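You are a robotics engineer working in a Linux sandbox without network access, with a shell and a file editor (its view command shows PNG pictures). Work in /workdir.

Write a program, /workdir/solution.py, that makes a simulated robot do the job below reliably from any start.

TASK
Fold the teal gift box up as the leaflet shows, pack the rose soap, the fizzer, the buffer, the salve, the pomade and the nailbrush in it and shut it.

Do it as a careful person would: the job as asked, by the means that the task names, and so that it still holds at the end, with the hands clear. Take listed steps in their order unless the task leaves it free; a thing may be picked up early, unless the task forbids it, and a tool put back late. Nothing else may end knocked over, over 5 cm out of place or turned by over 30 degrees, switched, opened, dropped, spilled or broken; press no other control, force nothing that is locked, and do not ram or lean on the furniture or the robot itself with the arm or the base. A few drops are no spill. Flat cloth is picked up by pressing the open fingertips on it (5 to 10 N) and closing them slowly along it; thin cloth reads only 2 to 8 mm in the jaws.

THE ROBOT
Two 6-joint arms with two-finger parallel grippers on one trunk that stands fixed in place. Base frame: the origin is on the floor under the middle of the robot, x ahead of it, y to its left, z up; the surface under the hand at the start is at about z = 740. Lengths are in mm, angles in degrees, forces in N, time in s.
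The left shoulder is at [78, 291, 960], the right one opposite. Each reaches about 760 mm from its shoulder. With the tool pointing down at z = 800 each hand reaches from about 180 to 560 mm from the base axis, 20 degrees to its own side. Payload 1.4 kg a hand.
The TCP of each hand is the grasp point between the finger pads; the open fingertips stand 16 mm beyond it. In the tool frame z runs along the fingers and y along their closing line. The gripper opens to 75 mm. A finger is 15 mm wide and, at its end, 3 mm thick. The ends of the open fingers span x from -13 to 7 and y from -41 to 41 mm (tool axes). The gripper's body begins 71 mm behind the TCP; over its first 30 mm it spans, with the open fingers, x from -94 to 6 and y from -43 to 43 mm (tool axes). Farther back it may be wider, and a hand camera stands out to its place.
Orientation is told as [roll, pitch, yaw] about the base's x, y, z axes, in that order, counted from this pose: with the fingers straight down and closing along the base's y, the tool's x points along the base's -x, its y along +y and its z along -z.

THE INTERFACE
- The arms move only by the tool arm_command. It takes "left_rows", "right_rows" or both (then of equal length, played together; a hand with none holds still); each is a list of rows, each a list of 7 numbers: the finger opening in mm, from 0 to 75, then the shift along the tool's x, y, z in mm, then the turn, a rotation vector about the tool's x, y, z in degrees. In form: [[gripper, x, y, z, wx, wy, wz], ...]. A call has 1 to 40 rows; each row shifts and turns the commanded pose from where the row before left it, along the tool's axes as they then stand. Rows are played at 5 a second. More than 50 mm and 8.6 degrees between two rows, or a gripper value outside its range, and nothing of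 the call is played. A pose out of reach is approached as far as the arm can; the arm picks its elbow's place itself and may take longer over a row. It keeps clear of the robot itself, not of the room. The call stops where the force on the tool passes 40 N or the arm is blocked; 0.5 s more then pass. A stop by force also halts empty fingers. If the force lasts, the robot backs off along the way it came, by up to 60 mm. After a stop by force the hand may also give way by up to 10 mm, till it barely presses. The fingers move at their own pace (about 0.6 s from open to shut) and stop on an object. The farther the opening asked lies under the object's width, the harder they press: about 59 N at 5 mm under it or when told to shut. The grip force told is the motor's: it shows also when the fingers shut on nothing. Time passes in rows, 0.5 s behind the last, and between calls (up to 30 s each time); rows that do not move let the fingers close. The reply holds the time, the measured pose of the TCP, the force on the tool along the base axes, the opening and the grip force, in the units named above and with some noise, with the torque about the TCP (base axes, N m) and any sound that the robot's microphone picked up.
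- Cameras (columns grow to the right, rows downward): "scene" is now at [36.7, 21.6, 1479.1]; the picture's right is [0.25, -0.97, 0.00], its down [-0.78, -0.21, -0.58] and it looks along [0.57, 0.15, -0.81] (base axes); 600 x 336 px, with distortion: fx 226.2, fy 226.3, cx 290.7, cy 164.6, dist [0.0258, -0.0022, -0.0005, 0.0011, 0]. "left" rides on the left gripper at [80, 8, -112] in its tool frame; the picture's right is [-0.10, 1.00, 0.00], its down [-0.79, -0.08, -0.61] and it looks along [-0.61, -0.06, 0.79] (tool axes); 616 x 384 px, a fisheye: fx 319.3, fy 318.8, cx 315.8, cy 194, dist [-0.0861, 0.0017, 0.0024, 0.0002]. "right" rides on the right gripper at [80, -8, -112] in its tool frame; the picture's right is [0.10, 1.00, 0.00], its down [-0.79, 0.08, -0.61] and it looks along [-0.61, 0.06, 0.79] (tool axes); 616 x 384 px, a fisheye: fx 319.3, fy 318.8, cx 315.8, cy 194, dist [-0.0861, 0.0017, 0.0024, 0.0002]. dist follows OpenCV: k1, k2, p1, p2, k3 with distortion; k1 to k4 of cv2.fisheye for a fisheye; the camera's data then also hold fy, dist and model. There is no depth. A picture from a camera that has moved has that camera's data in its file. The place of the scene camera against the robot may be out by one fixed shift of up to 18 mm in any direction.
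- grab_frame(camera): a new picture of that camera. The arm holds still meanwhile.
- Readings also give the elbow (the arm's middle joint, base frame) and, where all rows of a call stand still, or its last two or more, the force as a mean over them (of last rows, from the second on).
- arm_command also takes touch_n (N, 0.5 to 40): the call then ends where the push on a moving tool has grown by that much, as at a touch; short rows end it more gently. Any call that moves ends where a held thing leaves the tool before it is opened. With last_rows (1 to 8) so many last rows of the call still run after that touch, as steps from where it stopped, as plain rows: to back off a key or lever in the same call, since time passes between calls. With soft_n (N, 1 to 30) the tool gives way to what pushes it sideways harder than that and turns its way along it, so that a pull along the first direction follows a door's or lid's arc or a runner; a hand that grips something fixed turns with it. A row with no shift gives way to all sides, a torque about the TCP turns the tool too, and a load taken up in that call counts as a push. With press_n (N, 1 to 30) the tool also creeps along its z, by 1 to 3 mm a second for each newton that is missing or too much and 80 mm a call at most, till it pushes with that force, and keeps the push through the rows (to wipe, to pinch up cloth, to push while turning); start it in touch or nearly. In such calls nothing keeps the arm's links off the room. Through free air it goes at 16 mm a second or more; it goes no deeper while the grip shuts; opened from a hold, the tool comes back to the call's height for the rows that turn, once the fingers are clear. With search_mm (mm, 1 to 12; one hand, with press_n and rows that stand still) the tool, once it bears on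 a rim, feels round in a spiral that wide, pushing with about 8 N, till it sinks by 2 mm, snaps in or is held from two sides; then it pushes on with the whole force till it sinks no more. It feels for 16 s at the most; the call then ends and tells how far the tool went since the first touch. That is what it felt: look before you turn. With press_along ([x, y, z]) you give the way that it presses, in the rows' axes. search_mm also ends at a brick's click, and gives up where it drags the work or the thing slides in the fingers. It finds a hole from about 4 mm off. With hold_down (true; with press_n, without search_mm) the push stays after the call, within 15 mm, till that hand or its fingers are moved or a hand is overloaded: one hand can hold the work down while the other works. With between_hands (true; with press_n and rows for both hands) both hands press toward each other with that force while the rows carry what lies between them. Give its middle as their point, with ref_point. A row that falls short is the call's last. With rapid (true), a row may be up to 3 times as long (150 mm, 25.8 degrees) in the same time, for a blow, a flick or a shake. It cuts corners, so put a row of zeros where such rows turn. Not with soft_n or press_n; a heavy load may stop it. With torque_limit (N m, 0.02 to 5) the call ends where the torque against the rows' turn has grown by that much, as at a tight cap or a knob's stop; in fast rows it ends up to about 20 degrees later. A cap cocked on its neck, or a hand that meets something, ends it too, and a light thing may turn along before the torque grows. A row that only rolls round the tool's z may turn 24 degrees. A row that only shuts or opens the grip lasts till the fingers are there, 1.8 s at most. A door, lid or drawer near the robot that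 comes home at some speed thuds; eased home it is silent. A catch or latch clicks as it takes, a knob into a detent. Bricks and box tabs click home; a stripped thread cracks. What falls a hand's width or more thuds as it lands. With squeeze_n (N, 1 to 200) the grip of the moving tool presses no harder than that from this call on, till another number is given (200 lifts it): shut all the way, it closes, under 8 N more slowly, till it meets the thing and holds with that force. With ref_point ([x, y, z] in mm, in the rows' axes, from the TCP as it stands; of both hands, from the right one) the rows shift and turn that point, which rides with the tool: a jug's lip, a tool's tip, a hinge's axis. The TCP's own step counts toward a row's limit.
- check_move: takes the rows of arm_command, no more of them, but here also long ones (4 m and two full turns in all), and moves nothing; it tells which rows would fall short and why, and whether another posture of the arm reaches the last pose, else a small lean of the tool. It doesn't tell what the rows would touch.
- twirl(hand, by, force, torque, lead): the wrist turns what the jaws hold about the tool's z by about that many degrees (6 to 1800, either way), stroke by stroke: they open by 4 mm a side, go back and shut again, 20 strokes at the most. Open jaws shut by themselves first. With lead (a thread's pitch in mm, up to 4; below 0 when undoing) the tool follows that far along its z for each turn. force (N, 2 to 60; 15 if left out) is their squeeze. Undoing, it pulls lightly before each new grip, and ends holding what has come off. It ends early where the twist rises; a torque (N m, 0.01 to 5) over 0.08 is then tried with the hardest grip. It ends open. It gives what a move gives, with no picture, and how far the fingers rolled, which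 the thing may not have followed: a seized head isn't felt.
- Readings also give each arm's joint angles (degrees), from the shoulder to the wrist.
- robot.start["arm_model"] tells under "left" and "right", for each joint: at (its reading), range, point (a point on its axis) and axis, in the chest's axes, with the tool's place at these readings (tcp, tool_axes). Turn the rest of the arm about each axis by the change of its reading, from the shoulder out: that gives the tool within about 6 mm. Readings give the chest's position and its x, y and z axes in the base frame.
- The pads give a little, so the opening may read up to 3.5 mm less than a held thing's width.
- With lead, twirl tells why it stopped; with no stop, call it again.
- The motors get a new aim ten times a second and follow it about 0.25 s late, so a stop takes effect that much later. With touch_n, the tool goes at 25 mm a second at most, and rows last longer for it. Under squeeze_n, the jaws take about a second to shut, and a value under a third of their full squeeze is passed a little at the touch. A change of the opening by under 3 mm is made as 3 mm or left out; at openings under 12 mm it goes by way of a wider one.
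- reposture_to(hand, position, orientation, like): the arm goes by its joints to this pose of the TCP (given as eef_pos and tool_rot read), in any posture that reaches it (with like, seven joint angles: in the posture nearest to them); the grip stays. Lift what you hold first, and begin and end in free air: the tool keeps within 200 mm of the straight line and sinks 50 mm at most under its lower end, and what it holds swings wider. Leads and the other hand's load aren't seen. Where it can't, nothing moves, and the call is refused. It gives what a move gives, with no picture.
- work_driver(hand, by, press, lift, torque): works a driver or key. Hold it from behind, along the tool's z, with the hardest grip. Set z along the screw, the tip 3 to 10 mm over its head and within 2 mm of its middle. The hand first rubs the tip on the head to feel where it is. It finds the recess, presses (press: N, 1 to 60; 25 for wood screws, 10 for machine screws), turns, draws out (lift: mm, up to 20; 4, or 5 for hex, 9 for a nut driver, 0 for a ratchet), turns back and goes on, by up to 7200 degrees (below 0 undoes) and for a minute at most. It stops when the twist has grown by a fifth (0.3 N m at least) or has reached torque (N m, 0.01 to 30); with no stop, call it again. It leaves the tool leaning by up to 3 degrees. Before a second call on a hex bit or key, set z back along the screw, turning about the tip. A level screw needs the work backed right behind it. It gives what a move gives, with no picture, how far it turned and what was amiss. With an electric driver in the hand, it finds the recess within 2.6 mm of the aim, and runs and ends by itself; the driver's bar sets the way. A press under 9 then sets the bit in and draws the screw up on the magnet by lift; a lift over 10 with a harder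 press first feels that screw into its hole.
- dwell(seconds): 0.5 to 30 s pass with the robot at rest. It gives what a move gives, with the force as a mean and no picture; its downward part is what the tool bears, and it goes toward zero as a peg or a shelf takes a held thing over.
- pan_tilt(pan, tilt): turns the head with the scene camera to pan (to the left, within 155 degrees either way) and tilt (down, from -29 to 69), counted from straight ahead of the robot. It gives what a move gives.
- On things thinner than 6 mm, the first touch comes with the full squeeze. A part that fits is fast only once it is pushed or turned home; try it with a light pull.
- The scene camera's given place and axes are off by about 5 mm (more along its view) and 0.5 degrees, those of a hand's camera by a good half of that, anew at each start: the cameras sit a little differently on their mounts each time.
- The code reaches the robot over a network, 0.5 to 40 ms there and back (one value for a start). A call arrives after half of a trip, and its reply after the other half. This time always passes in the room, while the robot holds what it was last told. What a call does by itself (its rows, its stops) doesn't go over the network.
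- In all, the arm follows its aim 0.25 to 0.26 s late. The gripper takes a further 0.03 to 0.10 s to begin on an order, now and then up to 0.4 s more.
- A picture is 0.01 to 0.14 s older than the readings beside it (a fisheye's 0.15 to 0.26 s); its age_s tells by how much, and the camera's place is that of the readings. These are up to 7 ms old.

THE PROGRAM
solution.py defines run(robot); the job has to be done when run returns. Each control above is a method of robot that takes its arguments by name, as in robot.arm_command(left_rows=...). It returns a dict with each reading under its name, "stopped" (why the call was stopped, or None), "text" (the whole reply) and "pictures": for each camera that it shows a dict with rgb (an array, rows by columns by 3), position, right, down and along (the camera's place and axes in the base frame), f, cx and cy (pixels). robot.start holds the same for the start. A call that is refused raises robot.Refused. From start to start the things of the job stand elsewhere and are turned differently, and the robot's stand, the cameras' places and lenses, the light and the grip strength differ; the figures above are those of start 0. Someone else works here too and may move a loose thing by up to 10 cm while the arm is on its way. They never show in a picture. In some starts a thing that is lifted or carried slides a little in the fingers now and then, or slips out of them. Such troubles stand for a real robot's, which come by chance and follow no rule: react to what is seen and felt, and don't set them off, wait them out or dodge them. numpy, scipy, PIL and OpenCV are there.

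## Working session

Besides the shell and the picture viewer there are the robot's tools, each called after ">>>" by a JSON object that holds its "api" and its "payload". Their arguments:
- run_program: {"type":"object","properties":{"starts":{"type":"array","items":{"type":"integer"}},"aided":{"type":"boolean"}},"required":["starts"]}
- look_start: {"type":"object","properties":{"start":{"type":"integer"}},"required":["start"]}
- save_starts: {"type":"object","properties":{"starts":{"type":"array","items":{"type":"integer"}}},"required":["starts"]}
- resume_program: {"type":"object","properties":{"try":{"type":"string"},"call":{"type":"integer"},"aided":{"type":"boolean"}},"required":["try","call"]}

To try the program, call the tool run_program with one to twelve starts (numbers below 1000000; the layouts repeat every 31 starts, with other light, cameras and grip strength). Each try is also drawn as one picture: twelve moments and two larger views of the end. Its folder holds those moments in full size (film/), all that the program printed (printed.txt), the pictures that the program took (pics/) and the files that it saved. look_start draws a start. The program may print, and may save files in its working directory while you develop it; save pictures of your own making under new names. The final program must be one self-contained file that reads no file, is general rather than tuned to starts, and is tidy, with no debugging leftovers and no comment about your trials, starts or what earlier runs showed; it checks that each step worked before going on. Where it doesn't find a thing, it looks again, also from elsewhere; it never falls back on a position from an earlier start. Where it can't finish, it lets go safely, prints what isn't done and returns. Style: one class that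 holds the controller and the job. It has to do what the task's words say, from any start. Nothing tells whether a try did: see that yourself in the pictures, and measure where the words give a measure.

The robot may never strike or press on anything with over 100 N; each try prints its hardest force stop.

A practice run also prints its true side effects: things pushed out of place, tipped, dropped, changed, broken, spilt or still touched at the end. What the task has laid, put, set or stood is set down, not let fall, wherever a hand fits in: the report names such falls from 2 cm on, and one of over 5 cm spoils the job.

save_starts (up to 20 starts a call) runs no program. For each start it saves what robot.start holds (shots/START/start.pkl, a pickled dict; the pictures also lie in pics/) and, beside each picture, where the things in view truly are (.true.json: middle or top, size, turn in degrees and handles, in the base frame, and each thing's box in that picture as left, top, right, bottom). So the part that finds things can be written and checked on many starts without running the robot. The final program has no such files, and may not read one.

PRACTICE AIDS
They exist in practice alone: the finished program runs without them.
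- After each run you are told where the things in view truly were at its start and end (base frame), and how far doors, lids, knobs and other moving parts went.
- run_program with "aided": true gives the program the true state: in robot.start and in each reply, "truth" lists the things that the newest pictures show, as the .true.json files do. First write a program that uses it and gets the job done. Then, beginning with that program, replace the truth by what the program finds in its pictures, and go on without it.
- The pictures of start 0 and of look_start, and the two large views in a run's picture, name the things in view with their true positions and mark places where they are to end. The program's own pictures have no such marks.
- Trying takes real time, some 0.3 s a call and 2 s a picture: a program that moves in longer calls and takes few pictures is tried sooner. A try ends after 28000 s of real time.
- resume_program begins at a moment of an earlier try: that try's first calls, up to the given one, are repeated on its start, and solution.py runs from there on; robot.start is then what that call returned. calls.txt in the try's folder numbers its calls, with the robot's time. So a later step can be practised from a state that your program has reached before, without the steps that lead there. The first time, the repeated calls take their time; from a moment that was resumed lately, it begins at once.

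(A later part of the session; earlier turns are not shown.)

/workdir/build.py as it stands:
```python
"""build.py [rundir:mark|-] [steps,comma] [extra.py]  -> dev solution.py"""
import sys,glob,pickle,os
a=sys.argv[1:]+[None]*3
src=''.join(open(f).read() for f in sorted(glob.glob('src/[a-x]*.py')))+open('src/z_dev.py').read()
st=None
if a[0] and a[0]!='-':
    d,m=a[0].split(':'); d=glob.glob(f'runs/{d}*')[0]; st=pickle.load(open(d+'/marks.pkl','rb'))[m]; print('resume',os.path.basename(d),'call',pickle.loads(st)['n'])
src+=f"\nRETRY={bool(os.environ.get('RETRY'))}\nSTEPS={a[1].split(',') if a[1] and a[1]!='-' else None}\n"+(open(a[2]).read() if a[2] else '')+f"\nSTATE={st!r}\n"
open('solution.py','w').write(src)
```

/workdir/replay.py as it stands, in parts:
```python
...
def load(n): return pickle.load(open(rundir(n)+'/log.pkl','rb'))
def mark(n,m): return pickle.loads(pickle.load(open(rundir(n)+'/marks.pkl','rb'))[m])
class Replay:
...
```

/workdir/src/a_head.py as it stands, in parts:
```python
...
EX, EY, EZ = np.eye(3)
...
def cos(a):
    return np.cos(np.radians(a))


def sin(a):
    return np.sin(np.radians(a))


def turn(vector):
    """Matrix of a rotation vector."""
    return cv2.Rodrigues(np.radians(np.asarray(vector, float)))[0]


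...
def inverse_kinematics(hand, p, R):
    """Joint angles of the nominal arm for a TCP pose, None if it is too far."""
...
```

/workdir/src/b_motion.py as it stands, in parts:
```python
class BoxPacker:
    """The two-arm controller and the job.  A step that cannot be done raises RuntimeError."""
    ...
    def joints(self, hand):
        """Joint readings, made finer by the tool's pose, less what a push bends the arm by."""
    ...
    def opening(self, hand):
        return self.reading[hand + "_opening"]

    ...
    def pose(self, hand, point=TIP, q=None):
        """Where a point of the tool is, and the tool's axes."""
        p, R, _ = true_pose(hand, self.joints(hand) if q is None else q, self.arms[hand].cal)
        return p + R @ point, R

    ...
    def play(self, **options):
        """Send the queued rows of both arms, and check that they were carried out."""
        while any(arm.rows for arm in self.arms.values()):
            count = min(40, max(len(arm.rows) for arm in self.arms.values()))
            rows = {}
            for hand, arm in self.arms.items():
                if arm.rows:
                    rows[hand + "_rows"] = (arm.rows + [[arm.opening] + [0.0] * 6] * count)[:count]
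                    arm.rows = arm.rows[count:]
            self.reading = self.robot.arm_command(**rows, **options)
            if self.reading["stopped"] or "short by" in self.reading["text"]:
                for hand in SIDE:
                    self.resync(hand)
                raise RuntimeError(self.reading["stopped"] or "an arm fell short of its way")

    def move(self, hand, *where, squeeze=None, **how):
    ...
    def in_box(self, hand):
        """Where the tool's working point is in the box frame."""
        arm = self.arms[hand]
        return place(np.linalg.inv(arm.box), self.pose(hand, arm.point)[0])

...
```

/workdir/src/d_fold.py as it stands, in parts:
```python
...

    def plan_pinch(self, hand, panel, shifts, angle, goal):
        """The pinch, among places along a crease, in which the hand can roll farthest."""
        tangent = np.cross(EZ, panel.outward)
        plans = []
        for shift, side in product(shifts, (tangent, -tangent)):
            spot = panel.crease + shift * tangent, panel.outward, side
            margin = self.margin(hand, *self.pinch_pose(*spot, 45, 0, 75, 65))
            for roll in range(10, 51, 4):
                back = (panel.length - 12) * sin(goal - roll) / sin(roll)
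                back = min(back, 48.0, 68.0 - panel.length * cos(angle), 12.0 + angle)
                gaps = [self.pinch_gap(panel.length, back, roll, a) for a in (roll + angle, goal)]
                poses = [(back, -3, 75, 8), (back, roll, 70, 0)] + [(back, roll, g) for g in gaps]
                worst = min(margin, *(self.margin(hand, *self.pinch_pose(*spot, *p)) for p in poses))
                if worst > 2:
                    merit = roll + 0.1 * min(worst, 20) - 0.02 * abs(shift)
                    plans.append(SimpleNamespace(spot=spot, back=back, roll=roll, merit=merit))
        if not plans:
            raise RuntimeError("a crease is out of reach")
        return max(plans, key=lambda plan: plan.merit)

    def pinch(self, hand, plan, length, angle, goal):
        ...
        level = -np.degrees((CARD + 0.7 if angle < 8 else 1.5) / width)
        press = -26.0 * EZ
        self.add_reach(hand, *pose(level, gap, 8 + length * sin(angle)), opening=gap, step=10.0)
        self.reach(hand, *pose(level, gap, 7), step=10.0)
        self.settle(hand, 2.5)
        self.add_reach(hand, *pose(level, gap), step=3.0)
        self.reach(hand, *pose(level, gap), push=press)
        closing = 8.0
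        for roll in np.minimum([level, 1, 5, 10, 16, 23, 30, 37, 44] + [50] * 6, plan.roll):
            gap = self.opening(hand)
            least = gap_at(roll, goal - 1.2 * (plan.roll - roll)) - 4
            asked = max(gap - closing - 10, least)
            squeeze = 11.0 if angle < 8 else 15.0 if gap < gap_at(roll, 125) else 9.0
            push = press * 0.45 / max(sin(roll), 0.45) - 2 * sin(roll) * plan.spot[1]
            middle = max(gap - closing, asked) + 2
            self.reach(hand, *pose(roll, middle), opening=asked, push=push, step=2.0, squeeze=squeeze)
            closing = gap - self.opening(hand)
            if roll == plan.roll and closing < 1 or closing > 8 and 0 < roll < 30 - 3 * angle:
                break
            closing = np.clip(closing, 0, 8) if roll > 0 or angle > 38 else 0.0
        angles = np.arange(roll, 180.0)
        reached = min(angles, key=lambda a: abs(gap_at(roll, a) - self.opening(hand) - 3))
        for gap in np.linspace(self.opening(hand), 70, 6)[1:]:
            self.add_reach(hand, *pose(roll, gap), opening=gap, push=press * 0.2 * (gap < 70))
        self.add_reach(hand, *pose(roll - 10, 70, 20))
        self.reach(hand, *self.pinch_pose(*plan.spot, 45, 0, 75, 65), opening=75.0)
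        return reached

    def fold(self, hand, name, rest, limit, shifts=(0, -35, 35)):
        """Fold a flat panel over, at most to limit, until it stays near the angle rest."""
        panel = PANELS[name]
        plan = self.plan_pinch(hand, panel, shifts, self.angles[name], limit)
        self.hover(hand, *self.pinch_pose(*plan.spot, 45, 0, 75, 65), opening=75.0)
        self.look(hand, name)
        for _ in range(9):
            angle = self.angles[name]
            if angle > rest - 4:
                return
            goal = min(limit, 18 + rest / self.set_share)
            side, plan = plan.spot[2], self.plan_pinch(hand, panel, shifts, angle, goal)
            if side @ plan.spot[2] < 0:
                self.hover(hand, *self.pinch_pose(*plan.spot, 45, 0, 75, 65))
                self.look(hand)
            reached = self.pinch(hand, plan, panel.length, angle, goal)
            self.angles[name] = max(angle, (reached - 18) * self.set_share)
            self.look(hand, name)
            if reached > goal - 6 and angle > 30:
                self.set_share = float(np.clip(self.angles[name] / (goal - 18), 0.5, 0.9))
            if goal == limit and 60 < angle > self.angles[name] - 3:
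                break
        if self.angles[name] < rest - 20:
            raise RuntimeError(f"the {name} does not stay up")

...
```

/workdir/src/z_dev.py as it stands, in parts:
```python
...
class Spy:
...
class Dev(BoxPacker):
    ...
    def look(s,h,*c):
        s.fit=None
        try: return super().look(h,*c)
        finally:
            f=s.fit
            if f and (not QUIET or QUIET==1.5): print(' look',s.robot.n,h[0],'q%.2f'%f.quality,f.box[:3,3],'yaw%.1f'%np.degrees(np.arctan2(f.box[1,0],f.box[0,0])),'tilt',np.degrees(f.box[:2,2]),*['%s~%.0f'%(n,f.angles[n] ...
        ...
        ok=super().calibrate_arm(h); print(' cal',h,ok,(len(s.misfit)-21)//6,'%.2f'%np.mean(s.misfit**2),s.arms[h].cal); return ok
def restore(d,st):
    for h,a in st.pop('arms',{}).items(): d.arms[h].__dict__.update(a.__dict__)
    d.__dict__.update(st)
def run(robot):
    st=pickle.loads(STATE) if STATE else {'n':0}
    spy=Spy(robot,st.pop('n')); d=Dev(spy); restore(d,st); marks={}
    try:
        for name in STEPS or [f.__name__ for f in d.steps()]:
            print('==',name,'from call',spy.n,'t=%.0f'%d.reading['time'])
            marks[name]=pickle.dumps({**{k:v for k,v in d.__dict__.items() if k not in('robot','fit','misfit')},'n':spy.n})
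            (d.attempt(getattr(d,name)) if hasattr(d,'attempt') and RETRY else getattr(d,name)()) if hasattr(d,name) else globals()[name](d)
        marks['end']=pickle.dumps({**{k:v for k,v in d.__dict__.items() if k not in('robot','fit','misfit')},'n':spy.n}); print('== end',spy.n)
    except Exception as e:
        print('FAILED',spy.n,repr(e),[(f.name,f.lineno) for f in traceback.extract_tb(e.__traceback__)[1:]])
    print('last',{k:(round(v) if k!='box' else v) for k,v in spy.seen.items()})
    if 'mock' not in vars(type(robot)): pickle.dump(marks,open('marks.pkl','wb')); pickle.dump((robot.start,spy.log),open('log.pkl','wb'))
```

>>> {"api": "resume_program", "payload": {"try": "022_start31", "call": 121, "aided": true}}

```text
start 31: the program ran to its end; ended at 359 s after 61 calls; force stops 0; side effects: gift right side is still touched; picture: runs/029_start31/film.png
truly, at the start (base frame, mm): teal gift box middle [359.0, 27.0, 741.0], turned -3.0 degrees; rose soap middle [613.0, -288.0, 750.0], turned -164.0 degrees; teal gift box inside top [359.0, 28.0, 743.0], turned -3.0 degrees; fizzer middle [375.0, -283.0, 750.0], turned 110.0 degrees; buffer middle [538.0, 491.0, 750.0], turned -153.0 degrees; salve middle [450.0, -396.0, 749.0], turned -7.0 degrees; pomade middle [365.0, 473.0, 749.0], turned -169.0 degrees; nailbrush middle [549.0, 362.0, 750.0], turned -120.0 degrees; teal gift box lid flap middle [375.0, 330.0, 741.0], turned to 0.0 degrees (shut 90.0, open 0.0); teal gift box left lid wing middle [260.0, 243.0, 741.0], turned to 0.0 degrees (shut 90.0, open 0.0); teal gift box lid middle [370.0, 234.0, 741.0], turned to 0.0 degrees (shut 90.0, open 0.0); teal gift box inner wall middle [351.0, -135.0, 741.0], turned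 to -0.0 degrees (shut 90.0, open 0.0); teal gift box wall top middle [352.0, -107.0, 741.0], turned to -0.0 degrees (shut 90.0, open 0.0); teal gift box left back ear middle [244.0, 139.0, 741.0], turned to 0.0 degrees (shut 90.0, open 0.0); teal gift box right lid wing middle [481.0, 231.0, 741.0], turned to 0.0 degrees (shut 90.0, open 0.0); teal gift box front wall middle [354.0, -79.0, 741.0], turned to -0.0 degrees (shut 90.0, open 0.0)
truly, at the end (base frame, mm): teal gift box middle [379.0, -96.0, 741.0], turned -4.0 degrees; rose soap middle [613.0, -288.0, 750.0], turned -164.0 degrees; teal gift box inside top [379.0, -94.0, 743.0], turned -4.0 degrees; buffer middle [538.0, 491.0, 750.0], turned -153.0 degrees; pomade middle [365.0, 473.0, 749.0], turned -169.0 degrees; nailbrush middle [549.0, 362.0, 750.0], turned -120.0 degrees; teal gift box right side middle [460.0, -101.0, 761.0], turned to 129.4 degrees (shut 90.0, open 0.0); teal gift box right back ear middle [467.0, 4.0, 761.0], turned to -0.9 degrees (shut 90.0, open 0.0); teal gift box right front ear middle [453.0, -208.0, 761.0], turned to -0.9 degrees (shut 90.0, open 0.0); teal gift box back wall middle [386.0, 10.0, 742.0], turned to 0.0 degrees (shut 90.0, open 0.0); teal gift box front wall middle [372.0, -202.0, 742.0], turned to 0.1 degrees (shut 90.0, open 0.0); teal gift box wall top middle [370.0, -230.0, 742.0], turned to -0.0 degrees (shut 90.0, open 0.0); teal gift box inner wall middle [368.0, -257.0, 742.0], turned to 0.0 degrees (shut 90.0, open 0.0); teal gift box left side middle [258.0, -88.0, 742.0], turned to 0.2 degrees (shut 90.0, open 0.0); teal gift box right lid wing middle [504.0, 107.0, 742.0], turned to 0.1 degrees (shut 90.0, open 0.0); teal gift box lid middle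 [393.0, 111.0, 742.0], turned to -0.0 degrees (shut 90.0, open 0.0)
truly, parts that move: teal gift box lid flap turns from 90 (shut) to 0 (open) degrees: 0 at the start, 0 to 0.1 on the way, 0.1 at the end; teal gift box left lid wing turns from 90 (shut) to 0 (open) degrees: 0 at the start, 0 to 0 on the way, 0 at the end; teal gift box lid turns from 90 (shut) to 0 (open) degrees: 0 at the start, 0 to 0 on the way, -0 at the end; teal gift box inner wall turns from 90 (shut) to 0 (open) degrees: -0 at the start, -0 to -0 on the way, 0 at the end; teal gift box wall top turns from 90 (shut) to 0 (open) degrees: -0 at the start, -0 to -0 on the way, -0 at the end; teal gift box left back ear turns from 90 (shut) to 0 (open) degrees: 0 at the start, 0 to 0 on the way, 0 at the end; teal gift box right lid wing turns from 90 (shut) to 0 (open) degrees: 0 at the start, 0 to 0.1 on the way, 0.1 at the end; teal gift box front wall turns from 90 (shut) to 0 (open) degrees: -0 at the start, -0 to 0.3 on the way, 0.1 at the end
== fold_side_walls from call 121 t=260
 . 122 fold r at 89 0 68 e 0 0 -0 F 0 -1 -0 g75/75 f0 box=399,-98,y-1,t0
 look 124 r q0.97 [ 400.9 -103.8  739.1] yaw-1.6 tilt [-0.  -0.1] far wall~-0(0) 
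[10 e2,1 g54 f8 16][16 e1,0 g46 f0 4] look 134 r q0.93 [ 398.5 -102.6  739.3] yaw-2.0 tilt [-0.  -0.1] far wall~4(4) box=397,-97,y-2,t0
[10 e0,1 g62 f7 18][16 e1,1 g59 f7 24][23 e-0,-0 g46 f0 8][30 e1,-0 g26 f0 ][37 e1,-0 g9 f0 ][44 e5,3 g5 f0 ][50 e5,3 g3 f0 ][50 e5,3 g3 f0 ] look 151 r q0.96 [ 398.1 -105.1  739.6] yaw-2.5 tilt [ 0.  -0.1] far wall~8(8) box=396,-98,y-2,t0
[10 e-7,1 g68 f6 24][16 e-7,1 g66 f5 33][23 e-8,-2 g64 f9 43][30 e-6,1 g62 f5 53][37 e-4,2 g60 f5 59][44 e-2,-0 g49 f4 55][50 e3,5 g44 f11 57][50 e4,6 g44 f11 ] look 167 r q0.96 [ 382.7 -103.2  738.8] yaw-3.7 tilt [0. 0.] far wall~31(30) box=381,-96,y-3,t0
 . 168 fold r at 126 -1 68 e -0 -1 0 F -4 -2 -1 g75/75 f0 
 look 170 r q0.77 [ 381.6 -100.6  739.9] yaw-3.5 tilt [-0.1 -0. ] 
[10 e-1,1 g56 f6 56][16 e-4,-0 g41 f0 81][23 e-3,-1 g23 f0 109][30 e2,1 g17 f4 128][37 e3,1 g15 f4 134][44 e6,2 g12 f4 136 -2 -2]  !! 182 stopped in row 2 (right hand): the held thing left the tool; the commanded pose is now the measured one
[50 e0,0 g8 f1 129]FAILED 182 RuntimeError('stopped in row 2 (right hand): the held thing left the tool; the commanded pose is now the measured one') [('fold_side_walls', 933), ('fold', 917), ('pinch', 889), ('reach', 577), ('play', 970), ('play', 512)]
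last {'box': array([379., -96.,  -4.,   0.]), 'far wall': 129, 'far back ear': -2, 'far front ear': -2}
```

```bash
cd /workdir && cat > /tmp/t.py <<'E'
exec(open('/workdir/replay.py').read())
run,mk='024','fold_side_walls'
st,log=load(run); r=Replay(run); d=Dev(Spy(r,0)); restore(d,mark(run,mk)); h='right'
p,R=d.arms[h].command
for n,k,a,o in log:
    if k=='arm_command' and h+'_rows' in a:
        for row in a[h+'_rows']: p=p+R@row[1:4]; R=R@turn(row[4:])
        d.reading=o
        if n>=169: print(n,len(a[h+'_rows']),inverse_kinematics(h,p,R)-d.joints(h),p-o[h+'_eef_pos'])
E
python3 /tmp/t.py; python3 - <<'E'
s=open('src/d_fold.py').read()
s=s.replace('''            squeeze = 11.0 if angle < 8 else 15.0 if gap < gap_at(roll, 125) else 9.0
            push = press * 0.45 / max(sin(roll), 0.45) - 2 * sin(roll) * plan.spot[1]
''','''            push = press - (6.0 if roll > level else 0.0) * plan.spot[1]
            push *= 14 / max(14, -push @ (plan.spot[1] * cos(roll) + EZ * sin(roll)))
''').replace("squeeze=squeeze","squeeze=14.0").replace("12.0 + angle)","8.0 + angle)").replace("[level, 1, 5, 10","[level, level + 1, 1, 5, 10")
s=s.replace('''            goal = min(limit, 18 + rest / self.set_share)
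            side, plan = plan.spot[2], self.plan_pinch(hand, panel, shifts, angle, goal)
''','''            goal = min(limit if angle > 50 else 118, 18 + rest / self.set_share)
            side, plan = plan.spot[2], self.plan_pinch(hand, panel, shifts, angle, goal, plan.spot[2])
''').replace("shifts, angle, goal):","shifts, angle, goal, liked=EZ):").replace("- 0.02 * abs(shift)","- 0.02 * abs(shift) + 3 * side @ liked").replace("self.angles[name], limit)","self.angles[name], 118)")
s=s.replace("poses = [(back, -3, 75, 8), (back, roll, 70, 0)]","poses = [(back, -3, 70, 8), (back, 10, 70, 15), (back, roll, 70, 0)]").replace("pose(roll - 10, 70, 20)","pose(max(roll - 10, 10), 70, 15)")
open('src/d_fold.py','w').write(s)
s=open('src/b_motion.py').read()
s=s.replace('''                raise RuntimeError(self.reading["stopped"] or "an arm fell short of its way")
''','''                if "left the tool" not in (self.reading["stopped"] or ""):
                    raise RuntimeError(self.reading["stopped"] or "an arm fell short of its way")
''')
open('src/b_motion.py','w').write(s)
E
python3 build.py 022:fold_side_walls fold_side_walls,fold_wings; N=0 python3 mock.py
```

```text
169 3 [ 1.2  7.6  5.5 14.3  1.1 -1.2] [-127.1  -47.   -80.9]
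170 3 [ 1.4  7.6  5.9 19.4 -0.6 -2.2] [-152.6  -55.2  -87.3]
171 3 [ 1.3  7.5  6.3 23.3 -2.9 -3.9] [-171.6  -63.2  -96.3]
172 3 [ 1.7  9.4  5.3 31.3 -4.4 -5.4] [-199.   -74.5 -125.9]
resume 022_start31 call 121

calls 160 time 440 warnings 13
```

>>> {"api": "resume_program", "payload": {"try": "022_start31", "call": 121, "aided": true}}

```text
start 31: the program ran to its end; ended at 393 s after 90 calls; force stops 0; side effects: gift is still touched; picture: runs/030_start31/film.png
truly, at the start (base frame, mm): teal gift box middle [359.0, 27.0, 741.0], turned -3.0 degrees; rose soap middle [613.0, -288.0, 750.0], turned -164.0 degrees; teal gift box inside top [359.0, 28.0, 743.0], turned -3.0 degrees; fizzer middle [375.0, -283.0, 750.0], turned 110.0 degrees; buffer middle [538.0, 491.0, 750.0], turned -153.0 degrees; salve middle [450.0, -396.0, 749.0], turned -7.0 degrees; pomade middle [365.0, 473.0, 749.0], turned -169.0 degrees; nailbrush middle [549.0, 362.0, 750.0], turned -120.0 degrees; teal gift box lid flap middle [375.0, 330.0, 741.0], turned to 0.0 degrees (shut 90.0, open 0.0); teal gift box left lid wing middle [260.0, 243.0, 741.0], turned to 0.0 degrees (shut 90.0, open 0.0); teal gift box lid middle [370.0, 234.0, 741.0], turned to 0.0 degrees (shut 90.0, open 0.0); teal gift box inner wall middle [351.0, -135.0, 741.0], turned to -0.0 degrees (shut 90.0, open 0.0); teal gift box wall top middle [352.0, -107.0, 741.0], turned to -0.0 degrees (shut 90.0, open 0.0); teal gift box left back ear middle [244.0, 139.0, 741.0], turned to 0.0 degrees (shut 90.0, open 0.0); teal gift box right lid wing middle [481.0, 231.0, 741.0], turned to 0.0 degrees (shut 90.0, open 0.0); teal gift box front wall middle [354.0, -79.0, 741.0], turned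 to -0.0 degrees (shut 90.0, open 0.0)
truly, at the end (base frame, mm): teal gift box middle [361.0, -91.0, 742.0], turned -6.0 degrees; rose soap middle [613.0, -288.0, 750.0], turned -164.0 degrees; teal gift box inside top [361.0, -89.0, 743.0], turned -6.0 degrees; buffer middle [538.0, 491.0, 750.0], turned -153.0 degrees; pomade middle [365.0, 473.0, 749.0], turned -169.0 degrees; nailbrush middle [549.0, 362.0, 750.0], turned -120.0 degrees; teal gift box left side middle [240.0, -79.0, 742.0], turned to 0.0 degrees (shut 90.0, open 0.0); teal gift box left front ear middle [230.0, -186.0, 742.0], turned to 0.0 degrees (shut 90.0, open 0.0); teal gift box left back ear middle [251.0, 27.0, 742.0], turned to 0.1 degrees (shut 90.0, open 0.0); teal gift box front wall middle [350.0, -196.0, 742.0], turned to 0.0 degrees (shut 90.0, open 0.0); teal gift box wall top middle [348.0, -224.0, 742.0], turned to -0.0 degrees (shut 90.0, open 0.0); teal gift box inner wall middle [345.0, -251.0, 742.0], turned to -0.0 degrees (shut 90.0, open 0.0); teal gift box back wall middle [372.0, 15.0, 742.0], turned to 0.0 degrees (shut 90.0, open 0.0); teal gift box right side middle [460.0, -101.0, 766.0], turned to 81.8 degrees (shut 90.0, open 0.0); teal gift box right front ear middle [451.0, -208.0, 766.0], turned to -1.4 degrees (shut 90.0, open 0.0); teal gift box left lid wing middle [272.0, 130.0, 742.0], turned to 0.1 degrees (shut 90.0, open 0.0)
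truly, parts that move: teal gift box lid flap turns from 90 (shut) to 0 (open) degrees: 0 at the start, 0 to 0.1 on the way, 0.1 at the end; teal gift box left lid wing turns from 90 (shut) to 0 (open) degrees: 0 at the start, 0 to 0.1 on the way, 0.1 at the end; teal gift box lid turns from 90 (shut) to 0 (open) degrees: 0 at the start, 0 to 0 on the way, 0 at the end; teal gift box inner wall turns from 90 (shut) to 0 (open) degrees: -0 at the start, -0 to -0 on the way, -0 at the end; teal gift box wall top turns from 90 (shut) to 0 (open) degrees: -0 at the start, -0 to -0 on the way, -0 at the end; teal gift box left back ear turns from 90 (shut) to 0 (open) degrees: 0 at the start, 0 to 0.1 on the way, 0.1 at the end; teal gift box right lid wing turns from 90 (shut) to 0 (open) degrees: 0 at the start, 0 to 0.1 on the way, 0.1 at the end; teal gift box front wall turns from 90 (shut) to 0 (open) degrees: -0 at the start, -0 to 0.2 on the way, 0 at the end
== fold_side_walls from call 121 t=260
 . 122 fold r at 88 -0 68 e -1 -0 -0 F -6 -3 -0 g75/75 f0 box=399,-98,y-1,t0
 look 124 r q0.93 [ 401.  -103.9  739. ] yaw-1.6 tilt [ 0.  -0.1] far wall~-0(0) 
[10 e3,1 g48 f12 15][16 e4,0 g48 f11 21][23 e-1,0 g38 f0 6] look 136 r q0.96 [ 398.3 -104.5  739.4] yaw-2.3 tilt [ 0. -0.] far wall~7(6) box=396,-97,y-2,t0
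[10 e2,1 g56 f14 23][16 e2,-0 g56 f10 30][23 e4,2 g54 f10 38][30 e-0,1 g46 f17 36][37 e5,6 g45 f17 44][44 e1,3 g45 f15 50][50 e1,4 g45 f14 56] look 153 r q0.95 [ 386.1 -103.3  739. ] yaw-3.4 tilt [-0.  -0.1] far wall~24(24) box=386,-96,y-3,t0
[10 e-7,-0 g66 f13 43][16 e-7,-2 g62 f9 53][23 e-4,-0 g50 f5 60][30 e3,3 g40 f7 62][37 e5,5 g38 f10 70][44 e4,4 g39 f12 77][50 e3,4 g39 f10 83] look 169 r q0.93 [ 369.  -101.1  739. ] yaw-5.0 tilt [ 0.1 -0.2] far wall~41(39) box=368,-93,y-4,t0
[10 e-7,1 g50 f0 75][16 e-5,-1 g50 f0 81][23 e-5,1 g46 f0 90][30 e-2,4 g46 f0 96][37 e-5,2 g43 f0 104][44 e-5,0 g38 f0 114][50 e-4,2 g34 f0 122][50 e-4,2 g34 f0 ] look 186 r q0.83 [370.7 -99.9 739.3] yaw-4.7 tilt [-0.1 -0.1] far wall~66(63) 
[10 e-6,0 g46 f10 117][16 e-6,-1 g41 f2 129][23 e-4,1 g38 f0 133][30 e-2,3 g34 f2 137 -5 -5][37 e-2,-0 g30 f4 140 -10 -10]  !! 198 stopped in row 2 (right hand): the held thing left the tool; the commanded pose is now the measured one
[44 e0,0 g23 f1 129 -2 -3][50 e3,5 g18 f8 142 -10 -10][50 e3,5 g18 f7 143 -14 -14] look 203 r q0.81 [361.5 -98.5 739.5] yaw-5.9 tilt [-0.  -0.1] far wall~84(82) box=361,-91,y-6,t0
 . 204 fold r at -59 -38 64 e -7 -3 -4 F 3 3 -0 g75/75 f0 
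 look 206 r q0.77 [361.5 -96.9 740. ] yaw-5.8 tilt [-0.  -0.1] near wall~-0(0) 
  !! 211 right hand out of reach, approached as far as the arm can: row 7 (row 7: the arm would meet the robot's body; short by 5.0 mm and 1.0 degrees)
FAILED 211 RuntimeError('an arm fell short of its way') [('fold_side_walls', 934), ('fold', 918), ('pinch', 881), ('reach', 578), ('play', 971), ('play', 513)]
last {'box': array([361., -91.,  -6.,   0.]), 'far wall': 82, 'far front ear': -1, 'far back ear': -1}
```

```bash
cd /workdir && python3 - <<'E'
s=open('src/z_dev.py').read()
s=s.replace("""        s.fit=None
""","""        s.fit=None; keep(s,str(s.robot.n))
""").replace("def restore(d,st):","""marks={}
def keep(d,name): marks[name]=pickle.dumps({**{k:v for k,v in d.__dict__.items() if k not in('robot','fit','misfit')},'n':d.robot.n})
def restore(d,st):""").replace("; marks={}\n    try","\n    try")
import re
s=s.replace("""marks[name]=pickle.dumps({**{k:v for k,v in d.__dict__.items() if k not in('robot','fit','misfit')},'n':spy.n})""","keep(d,name)").replace("""marks['end']=pickle.dumps({**{k:v for k,v in d.__dict__.items() if k not in('robot','fit','misfit')},'n':spy.n})""","keep(d,'end')")
open('src/z_dev.py','w').write(s)
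E
cat > /tmp/x.py <<'E'
_play=Dev.play
def reach(s,h,*a,**k):
    BoxPacker.reach(s,h,*a,**k)
    if 'squeeze' in k and 15<s.angles['far wall']<35:
        s.robot.grab_frame(camera=h); print('pic',s.robot.n,s.in_box(h),s.opening(h),s.reading[h+'_finger_force'],s.reading[h+'_force'],[t['centre'] for t in s.reading['truth'] if t['name']=='teal gift box'])
Dev.reach=reach
def exp(s): s.fold('right','far wall',40,155)
E
python3 build.py 022:fold_side_walls exp /tmp/x.py
```

```text
resume 022_start31 call 121
```

>>> {"api": "resume_program", "payload": {"try": "022_start31", "call": 121, "aided": true}}

```text
start 31: the program ran to its end; ended at 459 s after 149 calls; force stops 0; side effects: none; picture: runs/031_start31/film.png
truly, at the start (base frame, mm): teal gift box middle [359.0, 27.0, 741.0], turned -3.0 degrees; rose soap middle [613.0, -288.0, 750.0], turned -164.0 degrees; teal gift box inside top [359.0, 28.0, 743.0], turned -3.0 degrees; fizzer middle [375.0, -283.0, 750.0], turned 110.0 degrees; buffer middle [538.0, 491.0, 750.0], turned -153.0 degrees; salve middle [450.0, -396.0, 749.0], turned -7.0 degrees; pomade middle [365.0, 473.0, 749.0], turned -169.0 degrees; nailbrush middle [549.0, 362.0, 750.0], turned -120.0 degrees; teal gift box lid flap middle [375.0, 330.0, 741.0], turned to 0.0 degrees (shut 90.0, open 0.0); teal gift box left lid wing middle [260.0, 243.0, 741.0], turned to 0.0 degrees (shut 90.0, open 0.0); teal gift box lid middle [370.0, 234.0, 741.0], turned to 0.0 degrees (shut 90.0, open 0.0); teal gift box inner wall middle [351.0, -135.0, 741.0], turned to -0.0 degrees (shut 90.0, open 0.0); teal gift box wall top middle [352.0, -107.0, 741.0], turned to -0.0 degrees (shut 90.0, open 0.0); teal gift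 box left back ear middle [244.0, 139.0, 741.0], turned to 0.0 degrees (shut 90.0, open 0.0); teal gift box right lid wing middle [481.0, 231.0, 741.0], turned to 0.0 degrees (shut 90.0, open 0.0); teal gift box front wall middle [354.0, -79.0, 741.0], turned to -0.0 degrees (shut 90.0, open 0.0)
truly, at the end (base frame, mm): teal gift box middle [398.0, -97.0, 742.0], turned -1.0 degrees; rose soap middle [613.0, -288.0, 750.0], turned -164.0 degrees; teal gift box inside top [398.0, -95.0, 743.0], turned -1.0 degrees; fizzer middle [378.0, -337.0, 750.0], turned 90.0 degrees; buffer middle [538.0, 491.0, 750.0], turned -153.0 degrees; salve middle [450.0, -396.0, 749.0], turned -7.0 degrees; pomade middle [365.0, 473.0, 749.0], turned -169.0 degrees; nailbrush middle [549.0, 362.0, 750.0], turned -120.0 degrees; teal gift box right side middle [519.0, -99.0, 743.0], turned to 2.6 degrees (shut 90.0, open 0.0); teal gift box right front ear middle [517.0, -206.0, 743.0], turned to 0.0 degrees (shut 90.0, open 0.0); teal gift box right back ear middle [521.0, 7.0, 743.0], turned to 0.0 degrees (shut 90.0, open 0.0); teal gift box front wall middle [396.0, -203.0, 742.0], turned to 0.0 degrees (shut 90.0, open 0.0); teal gift box back wall middle [400.0, 9.0, 741.0], turned to -0.0 degrees (shut 90.0, open 0.0); teal gift box wall top middle [396.0, -231.0, 742.0], turned to 0.0 degrees (shut 90.0, open 0.0); teal gift box inner wall middle [395.0, -258.0, 742.0], turned to 0.0 degrees (shut 90.0, open 0.0); teal gift box left side middle [277.0, -95.0, 742.0], turned to 0.0 degrees (shut 90.0, open 0.0)
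truly, parts that move: teal gift box lid flap turns from 90 (shut) to 0 (open) degrees: 0 at the start, 0 to 0.1 on the way, 0.1 at the end; teal gift box left lid wing turns from 90 (shut) to 0 (open) degrees: 0 at the start, 0 to 0 on the way, 0 at the end; teal gift box lid turns from 90 (shut) to 0 (open) degrees: 0 at the start, 0 to 0 on the way, 0 at the end; teal gift box inner wall turns from 90 (shut) to 0 (open) degrees: -0 at the start, -0 to -0 on the way, 0 at the end; teal gift box wall top turns from 90 (shut) to 0 (open) degrees: -0 at the start, -0 to -0 on the way, 0 at the end; teal gift box left back ear turns from 90 (shut) to 0 (open) degrees: 0 at the start, 0 to 0 on the way, 0 at the end; teal gift box right lid wing turns from 90 (shut) to 0 (open) degrees: 0 at the start, 0 to 0.1 on the way, 0.1 at the end; teal gift box front wall turns from 90 (shut) to 0 (open) degrees: -0 at the start, -0 to 0.1 on the way, 0 at the end
== exp from call 121 t=260
 . 122 fold r at 88 -0 68 e -1 -0 -0 F -6 -3 -0 g75/75 f0 box=399,-98,y-1,t0
 look 124 r q0.93 [ 401.  -103.9  739. ] yaw-1.6 tilt [ 0.  -0.1] far wall~-0(0) 
[10 e3,0 g50 f0 ][16 e4,-0 g49 f0 ][23 e5,3 g49 f0 ][30 e5,3 g49 f0 ][37 e4,3 g49 f0 ][44 e2,2 g45 f0 ][50 e3,4 g45 f0 ] look 140 r q0.94 [ 399.3 -105.6  739.4] yaw-1.9 tilt [ 0.  -0.1] far wall~-0(0) box=397,-98,y-1,t0
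[10 e3,1 g52 f0 ][16 e3,-1 g52 f0 ][23 e3,2 g48 f0 ][30 e4,2 g47 f0 ][37 e4,3 g47 f0 ][44 e3,3 g47 f0 ][50 e2,2 g45 f0 ][50 e3,3 g45 f0 ] look 157 r q0.95 [ 397.2 -105.7  739.3] yaw-1.8 tilt [ 0.  -0.1] far wall~0(0) box=395,-98,y-1,t0
[10 e1,-1 g52 f0 ][16 e1,-2 g52 f0 ][23 e3,2 g51 f0 ][30 e2,2 g47 f0 ][37 e3,3 g47 f0 ][44 e2,3 g47 f0 ][50 e2,3 g47 f0 ] look 173 r q0.94 [ 396.2 -105.4  739.1] yaw-1.8 tilt [ 0.1 -0.1] far wall~1(0) 
[10 e-0,-0 g53 f0 ][16 e-1,-2 g51 f0 ][23 e2,2 g51 f0 ][30 e2,3 g51 f0 ][37 e0,2 g46 f0 ][44 e2,3 g46 f0 ][50 e2,4 g46 f0 ] look 189 r q0.97 [ 397.5 -105.1  739.2] yaw-1.6 tilt [ 0.  -0.1] far wall~1(0) 
[10 e2,1 g52 f2 15][16 e1,-1 g51 f0 0][23 e3,2 g51 f0 ][30 e3,3 g51 f0 ][37 e2,2 g46 f0 ][44 e3,3 g46 f0 ][50 e3,4 g46 f0 ] look 205 r q0.95 [ 399.5 -105.2  739.1] yaw-1.4 tilt [ 0.1 -0.1] far wall~1(0) box=398,-98,y-1,t0
[10 e2,2 g53 f0 ][16 e0,-2 g49 f0 ][23 e4,2 g49 f0 ][30 e4,3 g49 f0 ][37 e4,3 g49 f0 ][44 e3,3 g47 f0 ][50 e3,4 g46 f0 ] look 221 r q0.95 [ 400.  -105.3  739. ] yaw-1.3 tilt [ 0.1 -0.1] far wall~1(0) box=398,-98,y-1,t0
[10 e3,1 g52 f0 ][16 e3,-1 g52 f0 ][23 e4,2 g50 f0 ][30 e5,3 g50 f0 ][37 e4,3 g50 f0 ][44 e1,3 g46 f0 ][50 e2,3 g46 f0 ] look 237 r q0.98 [ 399.5 -105.2  739.3] yaw-1.3 tilt [ 0.  -0.2] far wall~0(0) box=398,-98,y-1,t0
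[10 e2,0 g52 f0 ][16 e2,-1 g51 f0 ][23 e4,2 g51 f0 ][30 e2,1 g47 f0 ][37 e3,2 g47 f0 ][44 e3,3 g47 f0 ][50 e3,3 g47 f0 ] look 253 r q0.96 [ 401.1 -105.4  739.1] yaw-1.1 tilt [ 0.  -0.1] far wall~3(3) box=400,-98,y-1,t0
[10 e2,-0 g53 f0 ][16 e3,-1 g53 f0 ][23 e5,3 g53 f0 ][30 e5,3 g53 f0 ][37 e3,2 g49 f0 ][44 e4,3 g49 f0 ][50 e3,4 g49 f0 ] look 270 r q0.94 [ 400.  -104.4  739.2] yaw-1.3 tilt [ 0.1 -0.1] far wall~3(3) box=398,-97,y-1,t0
FAILED 270 RuntimeError('the far wall does not stay up') [('exp', 1020), ('fold', 926)]
last {'box': array([398., -97.,  -1.,   0.]), 'far wall': 3}
```

```bash
cd /workdir && sed -i 's/least = gap_at(roll, goal - 1.2 \* (plan.roll - roll)) - 4/least = gap_at(roll, max(goal - 1.2 * (plan.roll - roll), roll + 60)) - 4/' src/d_fold.py && cat >> /tmp/x.py <<'E'
def pinch(s,h,plan,length,angle,goal):
    assert angle<35
    return BoxPacker.pinch(s,h,plan,length,angle,goal)
Dev.pinch=pinch
def exp(s): s.fold('right','far wall',88,155)
E
python3 build.py 022:fold_side_walls exp /tmp/x.py
```

```text
resume 022_start31 call 121
```

>>> {"api": "resume_program", "payload": {"try": "022_start31", "call": 121, "aided": true}}

```text
start 31: the program ran to its end; ended at 302 s after 29 calls; force stops 1, the hardest at 40 N; side effects: gift is still touched; picture: runs/032_start31/film.png
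truly, at the start (base frame, mm): teal gift box middle [359.0, 27.0, 741.0], turned -3.0 degrees; rose soap middle [613.0, -288.0, 750.0], turned -164.0 degrees; teal gift box inside top [359.0, 28.0, 743.0], turned -3.0 degrees; fizzer middle [375.0, -283.0, 750.0], turned 110.0 degrees; buffer middle [538.0, 491.0, 750.0], turned -153.0 degrees; salve middle [450.0, -396.0, 749.0], turned -7.0 degrees; pomade middle [365.0, 473.0, 749.0], turned -169.0 degrees; nailbrush middle [549.0, 362.0, 750.0], turned -120.0 degrees; teal gift box lid flap middle [375.0, 330.0, 741.0], turned to 0.0 degrees (shut 90.0, open 0.0); teal gift box left lid wing middle [260.0, 243.0, 741.0], turned to 0.0 degrees (shut 90.0, open 0.0); teal gift box lid middle [370.0, 234.0, 741.0], turned to 0.0 degrees (shut 90.0, open 0.0); teal gift box inner wall middle [351.0, -135.0, 741.0], turned to -0.0 degrees (shut 90.0, open 0.0); teal gift box wall top middle [352.0, -107.0, 741.0], turned to -0.0 degrees (shut 90.0, open 0.0); teal gift box left back ear middle [244.0, 139.0, 741.0], turned to 0.0 degrees (shut 90.0, open 0.0); teal gift box right lid wing middle [481.0, 231.0, 741.0], turned to 0.0 degrees (shut 90.0, open 0.0); teal gift box front wall middle [354.0, -79.0, 741.0], turned to -0.0 degrees (shut 90.0, open 0.0)
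truly, at the end (base frame, mm): teal gift box middle [381.0, -99.0, 742.0], turned -2.0 degrees; rose soap middle [613.0, -288.0, 750.0], turned -164.0 degrees; teal gift box inside top [381.0, -97.0, 743.0], turned -2.0 degrees; fizzer middle [378.0, -337.0, 750.0], turned 90.0 degrees; buffer middle [538.0, 491.0, 750.0], turned -153.0 degrees; salve middle [450.0, -396.0, 749.0], turned -7.0 degrees; pomade middle [365.0, 473.0, 749.0], turned -169.0 degrees; nailbrush middle [549.0, 362.0, 750.0], turned -120.0 degrees; teal gift box right side middle [501.0, -103.0, 751.0], turned to 21.4 degrees (shut 90.0, open 0.0); teal gift box right front ear middle [496.0, -210.0, 751.0], turned to 0.1 degrees (shut 90.0, open 0.0); teal gift box right back ear middle [504.0, 3.0, 750.0], turned to 0.1 degrees (shut 90.0, open 0.0); teal gift box front wall middle [377.0, -205.0, 742.0], turned to 0.1 degrees (shut 90.0, open 0.0); teal gift box back wall middle [385.0, 8.0, 742.0], turned to -0.0 degrees (shut 90.0, open 0.0); teal gift box wall top middle [376.0, -233.0, 742.0], turned to -0.0 degrees (shut 90.0, open 0.0); teal gift box inner wall middle [375.0, -260.0, 742.0], turned to -0.0 degrees (shut 90.0, open 0.0); teal gift box right lid wing middle [500.0, 108.0, 742.0], turned to 0.3 degrees (shut 90.0, open 0.0)
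truly, parts that move: teal gift box lid flap turns from 90 (shut) to 0 (open) degrees: 0 at the start, 0 to 0.1 on the way, 0.1 at the end; teal gift box left lid wing turns from 90 (shut) to 0 (open) degrees: 0 at the start, 0 to 0 on the way, 0 at the end; teal gift box lid turns from 90 (shut) to 0 (open) degrees: 0 at the start, 0 to 0 on the way, 0 at the end; teal gift box inner wall turns from 90 (shut) to 0 (open) degrees: -0 at the start, -0 to -0 on the way, -0 at the end; teal gift box wall top turns from 90 (shut) to 0 (open) degrees: -0 at the start, -0 to -0 on the way, -0 at the end; teal gift box left back ear turns from 90 (shut) to 0 (open) degrees: 0 at the start, 0 to 0 on the way, 0 at the end; teal gift box right lid wing turns from 90 (shut) to 0 (open) degrees: 0 at the start, 0 to 0.3 on the way, 0.3 at the end; teal gift box front wall turns from 90 (shut) to 0 (open) degrees: -0 at the start, -0 to 0.1 on the way, 0.1 at the end
== exp from call 121 t=260
 . 122 fold r at 88 -0 68 e -1 -0 -0 F -6 -3 -0 g75/75 f0 box=399,-98,y-1,t0
 look 124 r q0.93 [ 401.  -103.9  739. ] yaw-1.6 tilt [ 0.  -0.1] far wall~-0(0) 
[10 e5,2 g46 f16 14][16 e5,0 g46 f14 20][23 e2,2 g45 f10 25]  !! 134 stopped in row 2 (right hand): the held thing left the tool; the commanded pose is now the measured one
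[30 e0,0 g35 f0 6] look 137 r q0.94 [ 385.  -103.   739.3] yaw-3.7 tilt [ 0.1 -0. ] far wall~7(6) box=383,-95,y-3,t0
[10 e-5,0 g69 f16 24][16 e-5,-1 g67 f12 33][23 e-2,3 g65 f9 43]  !! 150 stops so far: 1, the hardest at 40 N | stopped in row 2 (right hand): the force on the tool passed its limit at 40 N (the readings are from after the stop); the commanded pose is now the measured one
[30 e0,0 g58 f0 21]FAILED 150 RuntimeError('stopped in row 2 (right hand): the force on the tool passed its limit at 40 N (the readings are from after the stop); the commanded pose is now the measured one') [('exp', 1025), ('fold', 918), ('pinch', 1023), ('pinch', 890), ('reach', 1016), ('reach', 578), ('play', 971), ('play', 513)]
last {'box': array([381., -99.,  -2.,   0.]), 'far wall': 21}
```

```bash
cd /workdir && ls && wc -l src/*
```

```text
build.py
cal31.pkl
calb0.pkl
calb13.pkl
calb31.pkl
calb4.pkl
dev
flatfit.py
last.sh
lib.py
log.pkl
mk.sh
mock.py
mont.py
pics
replay.py
runs
shots
solution.py
src
start0
t1.py
t2.py
t2b.py
t3.py
t3b.py
t4.py
t5.py
t6.py
v
  406 src/a_head.py
  193 src/b_motion.py
  181 src/c_sight.py
  164 src/d_fold.py
   66 src/z_dev.py
 1010 total
```

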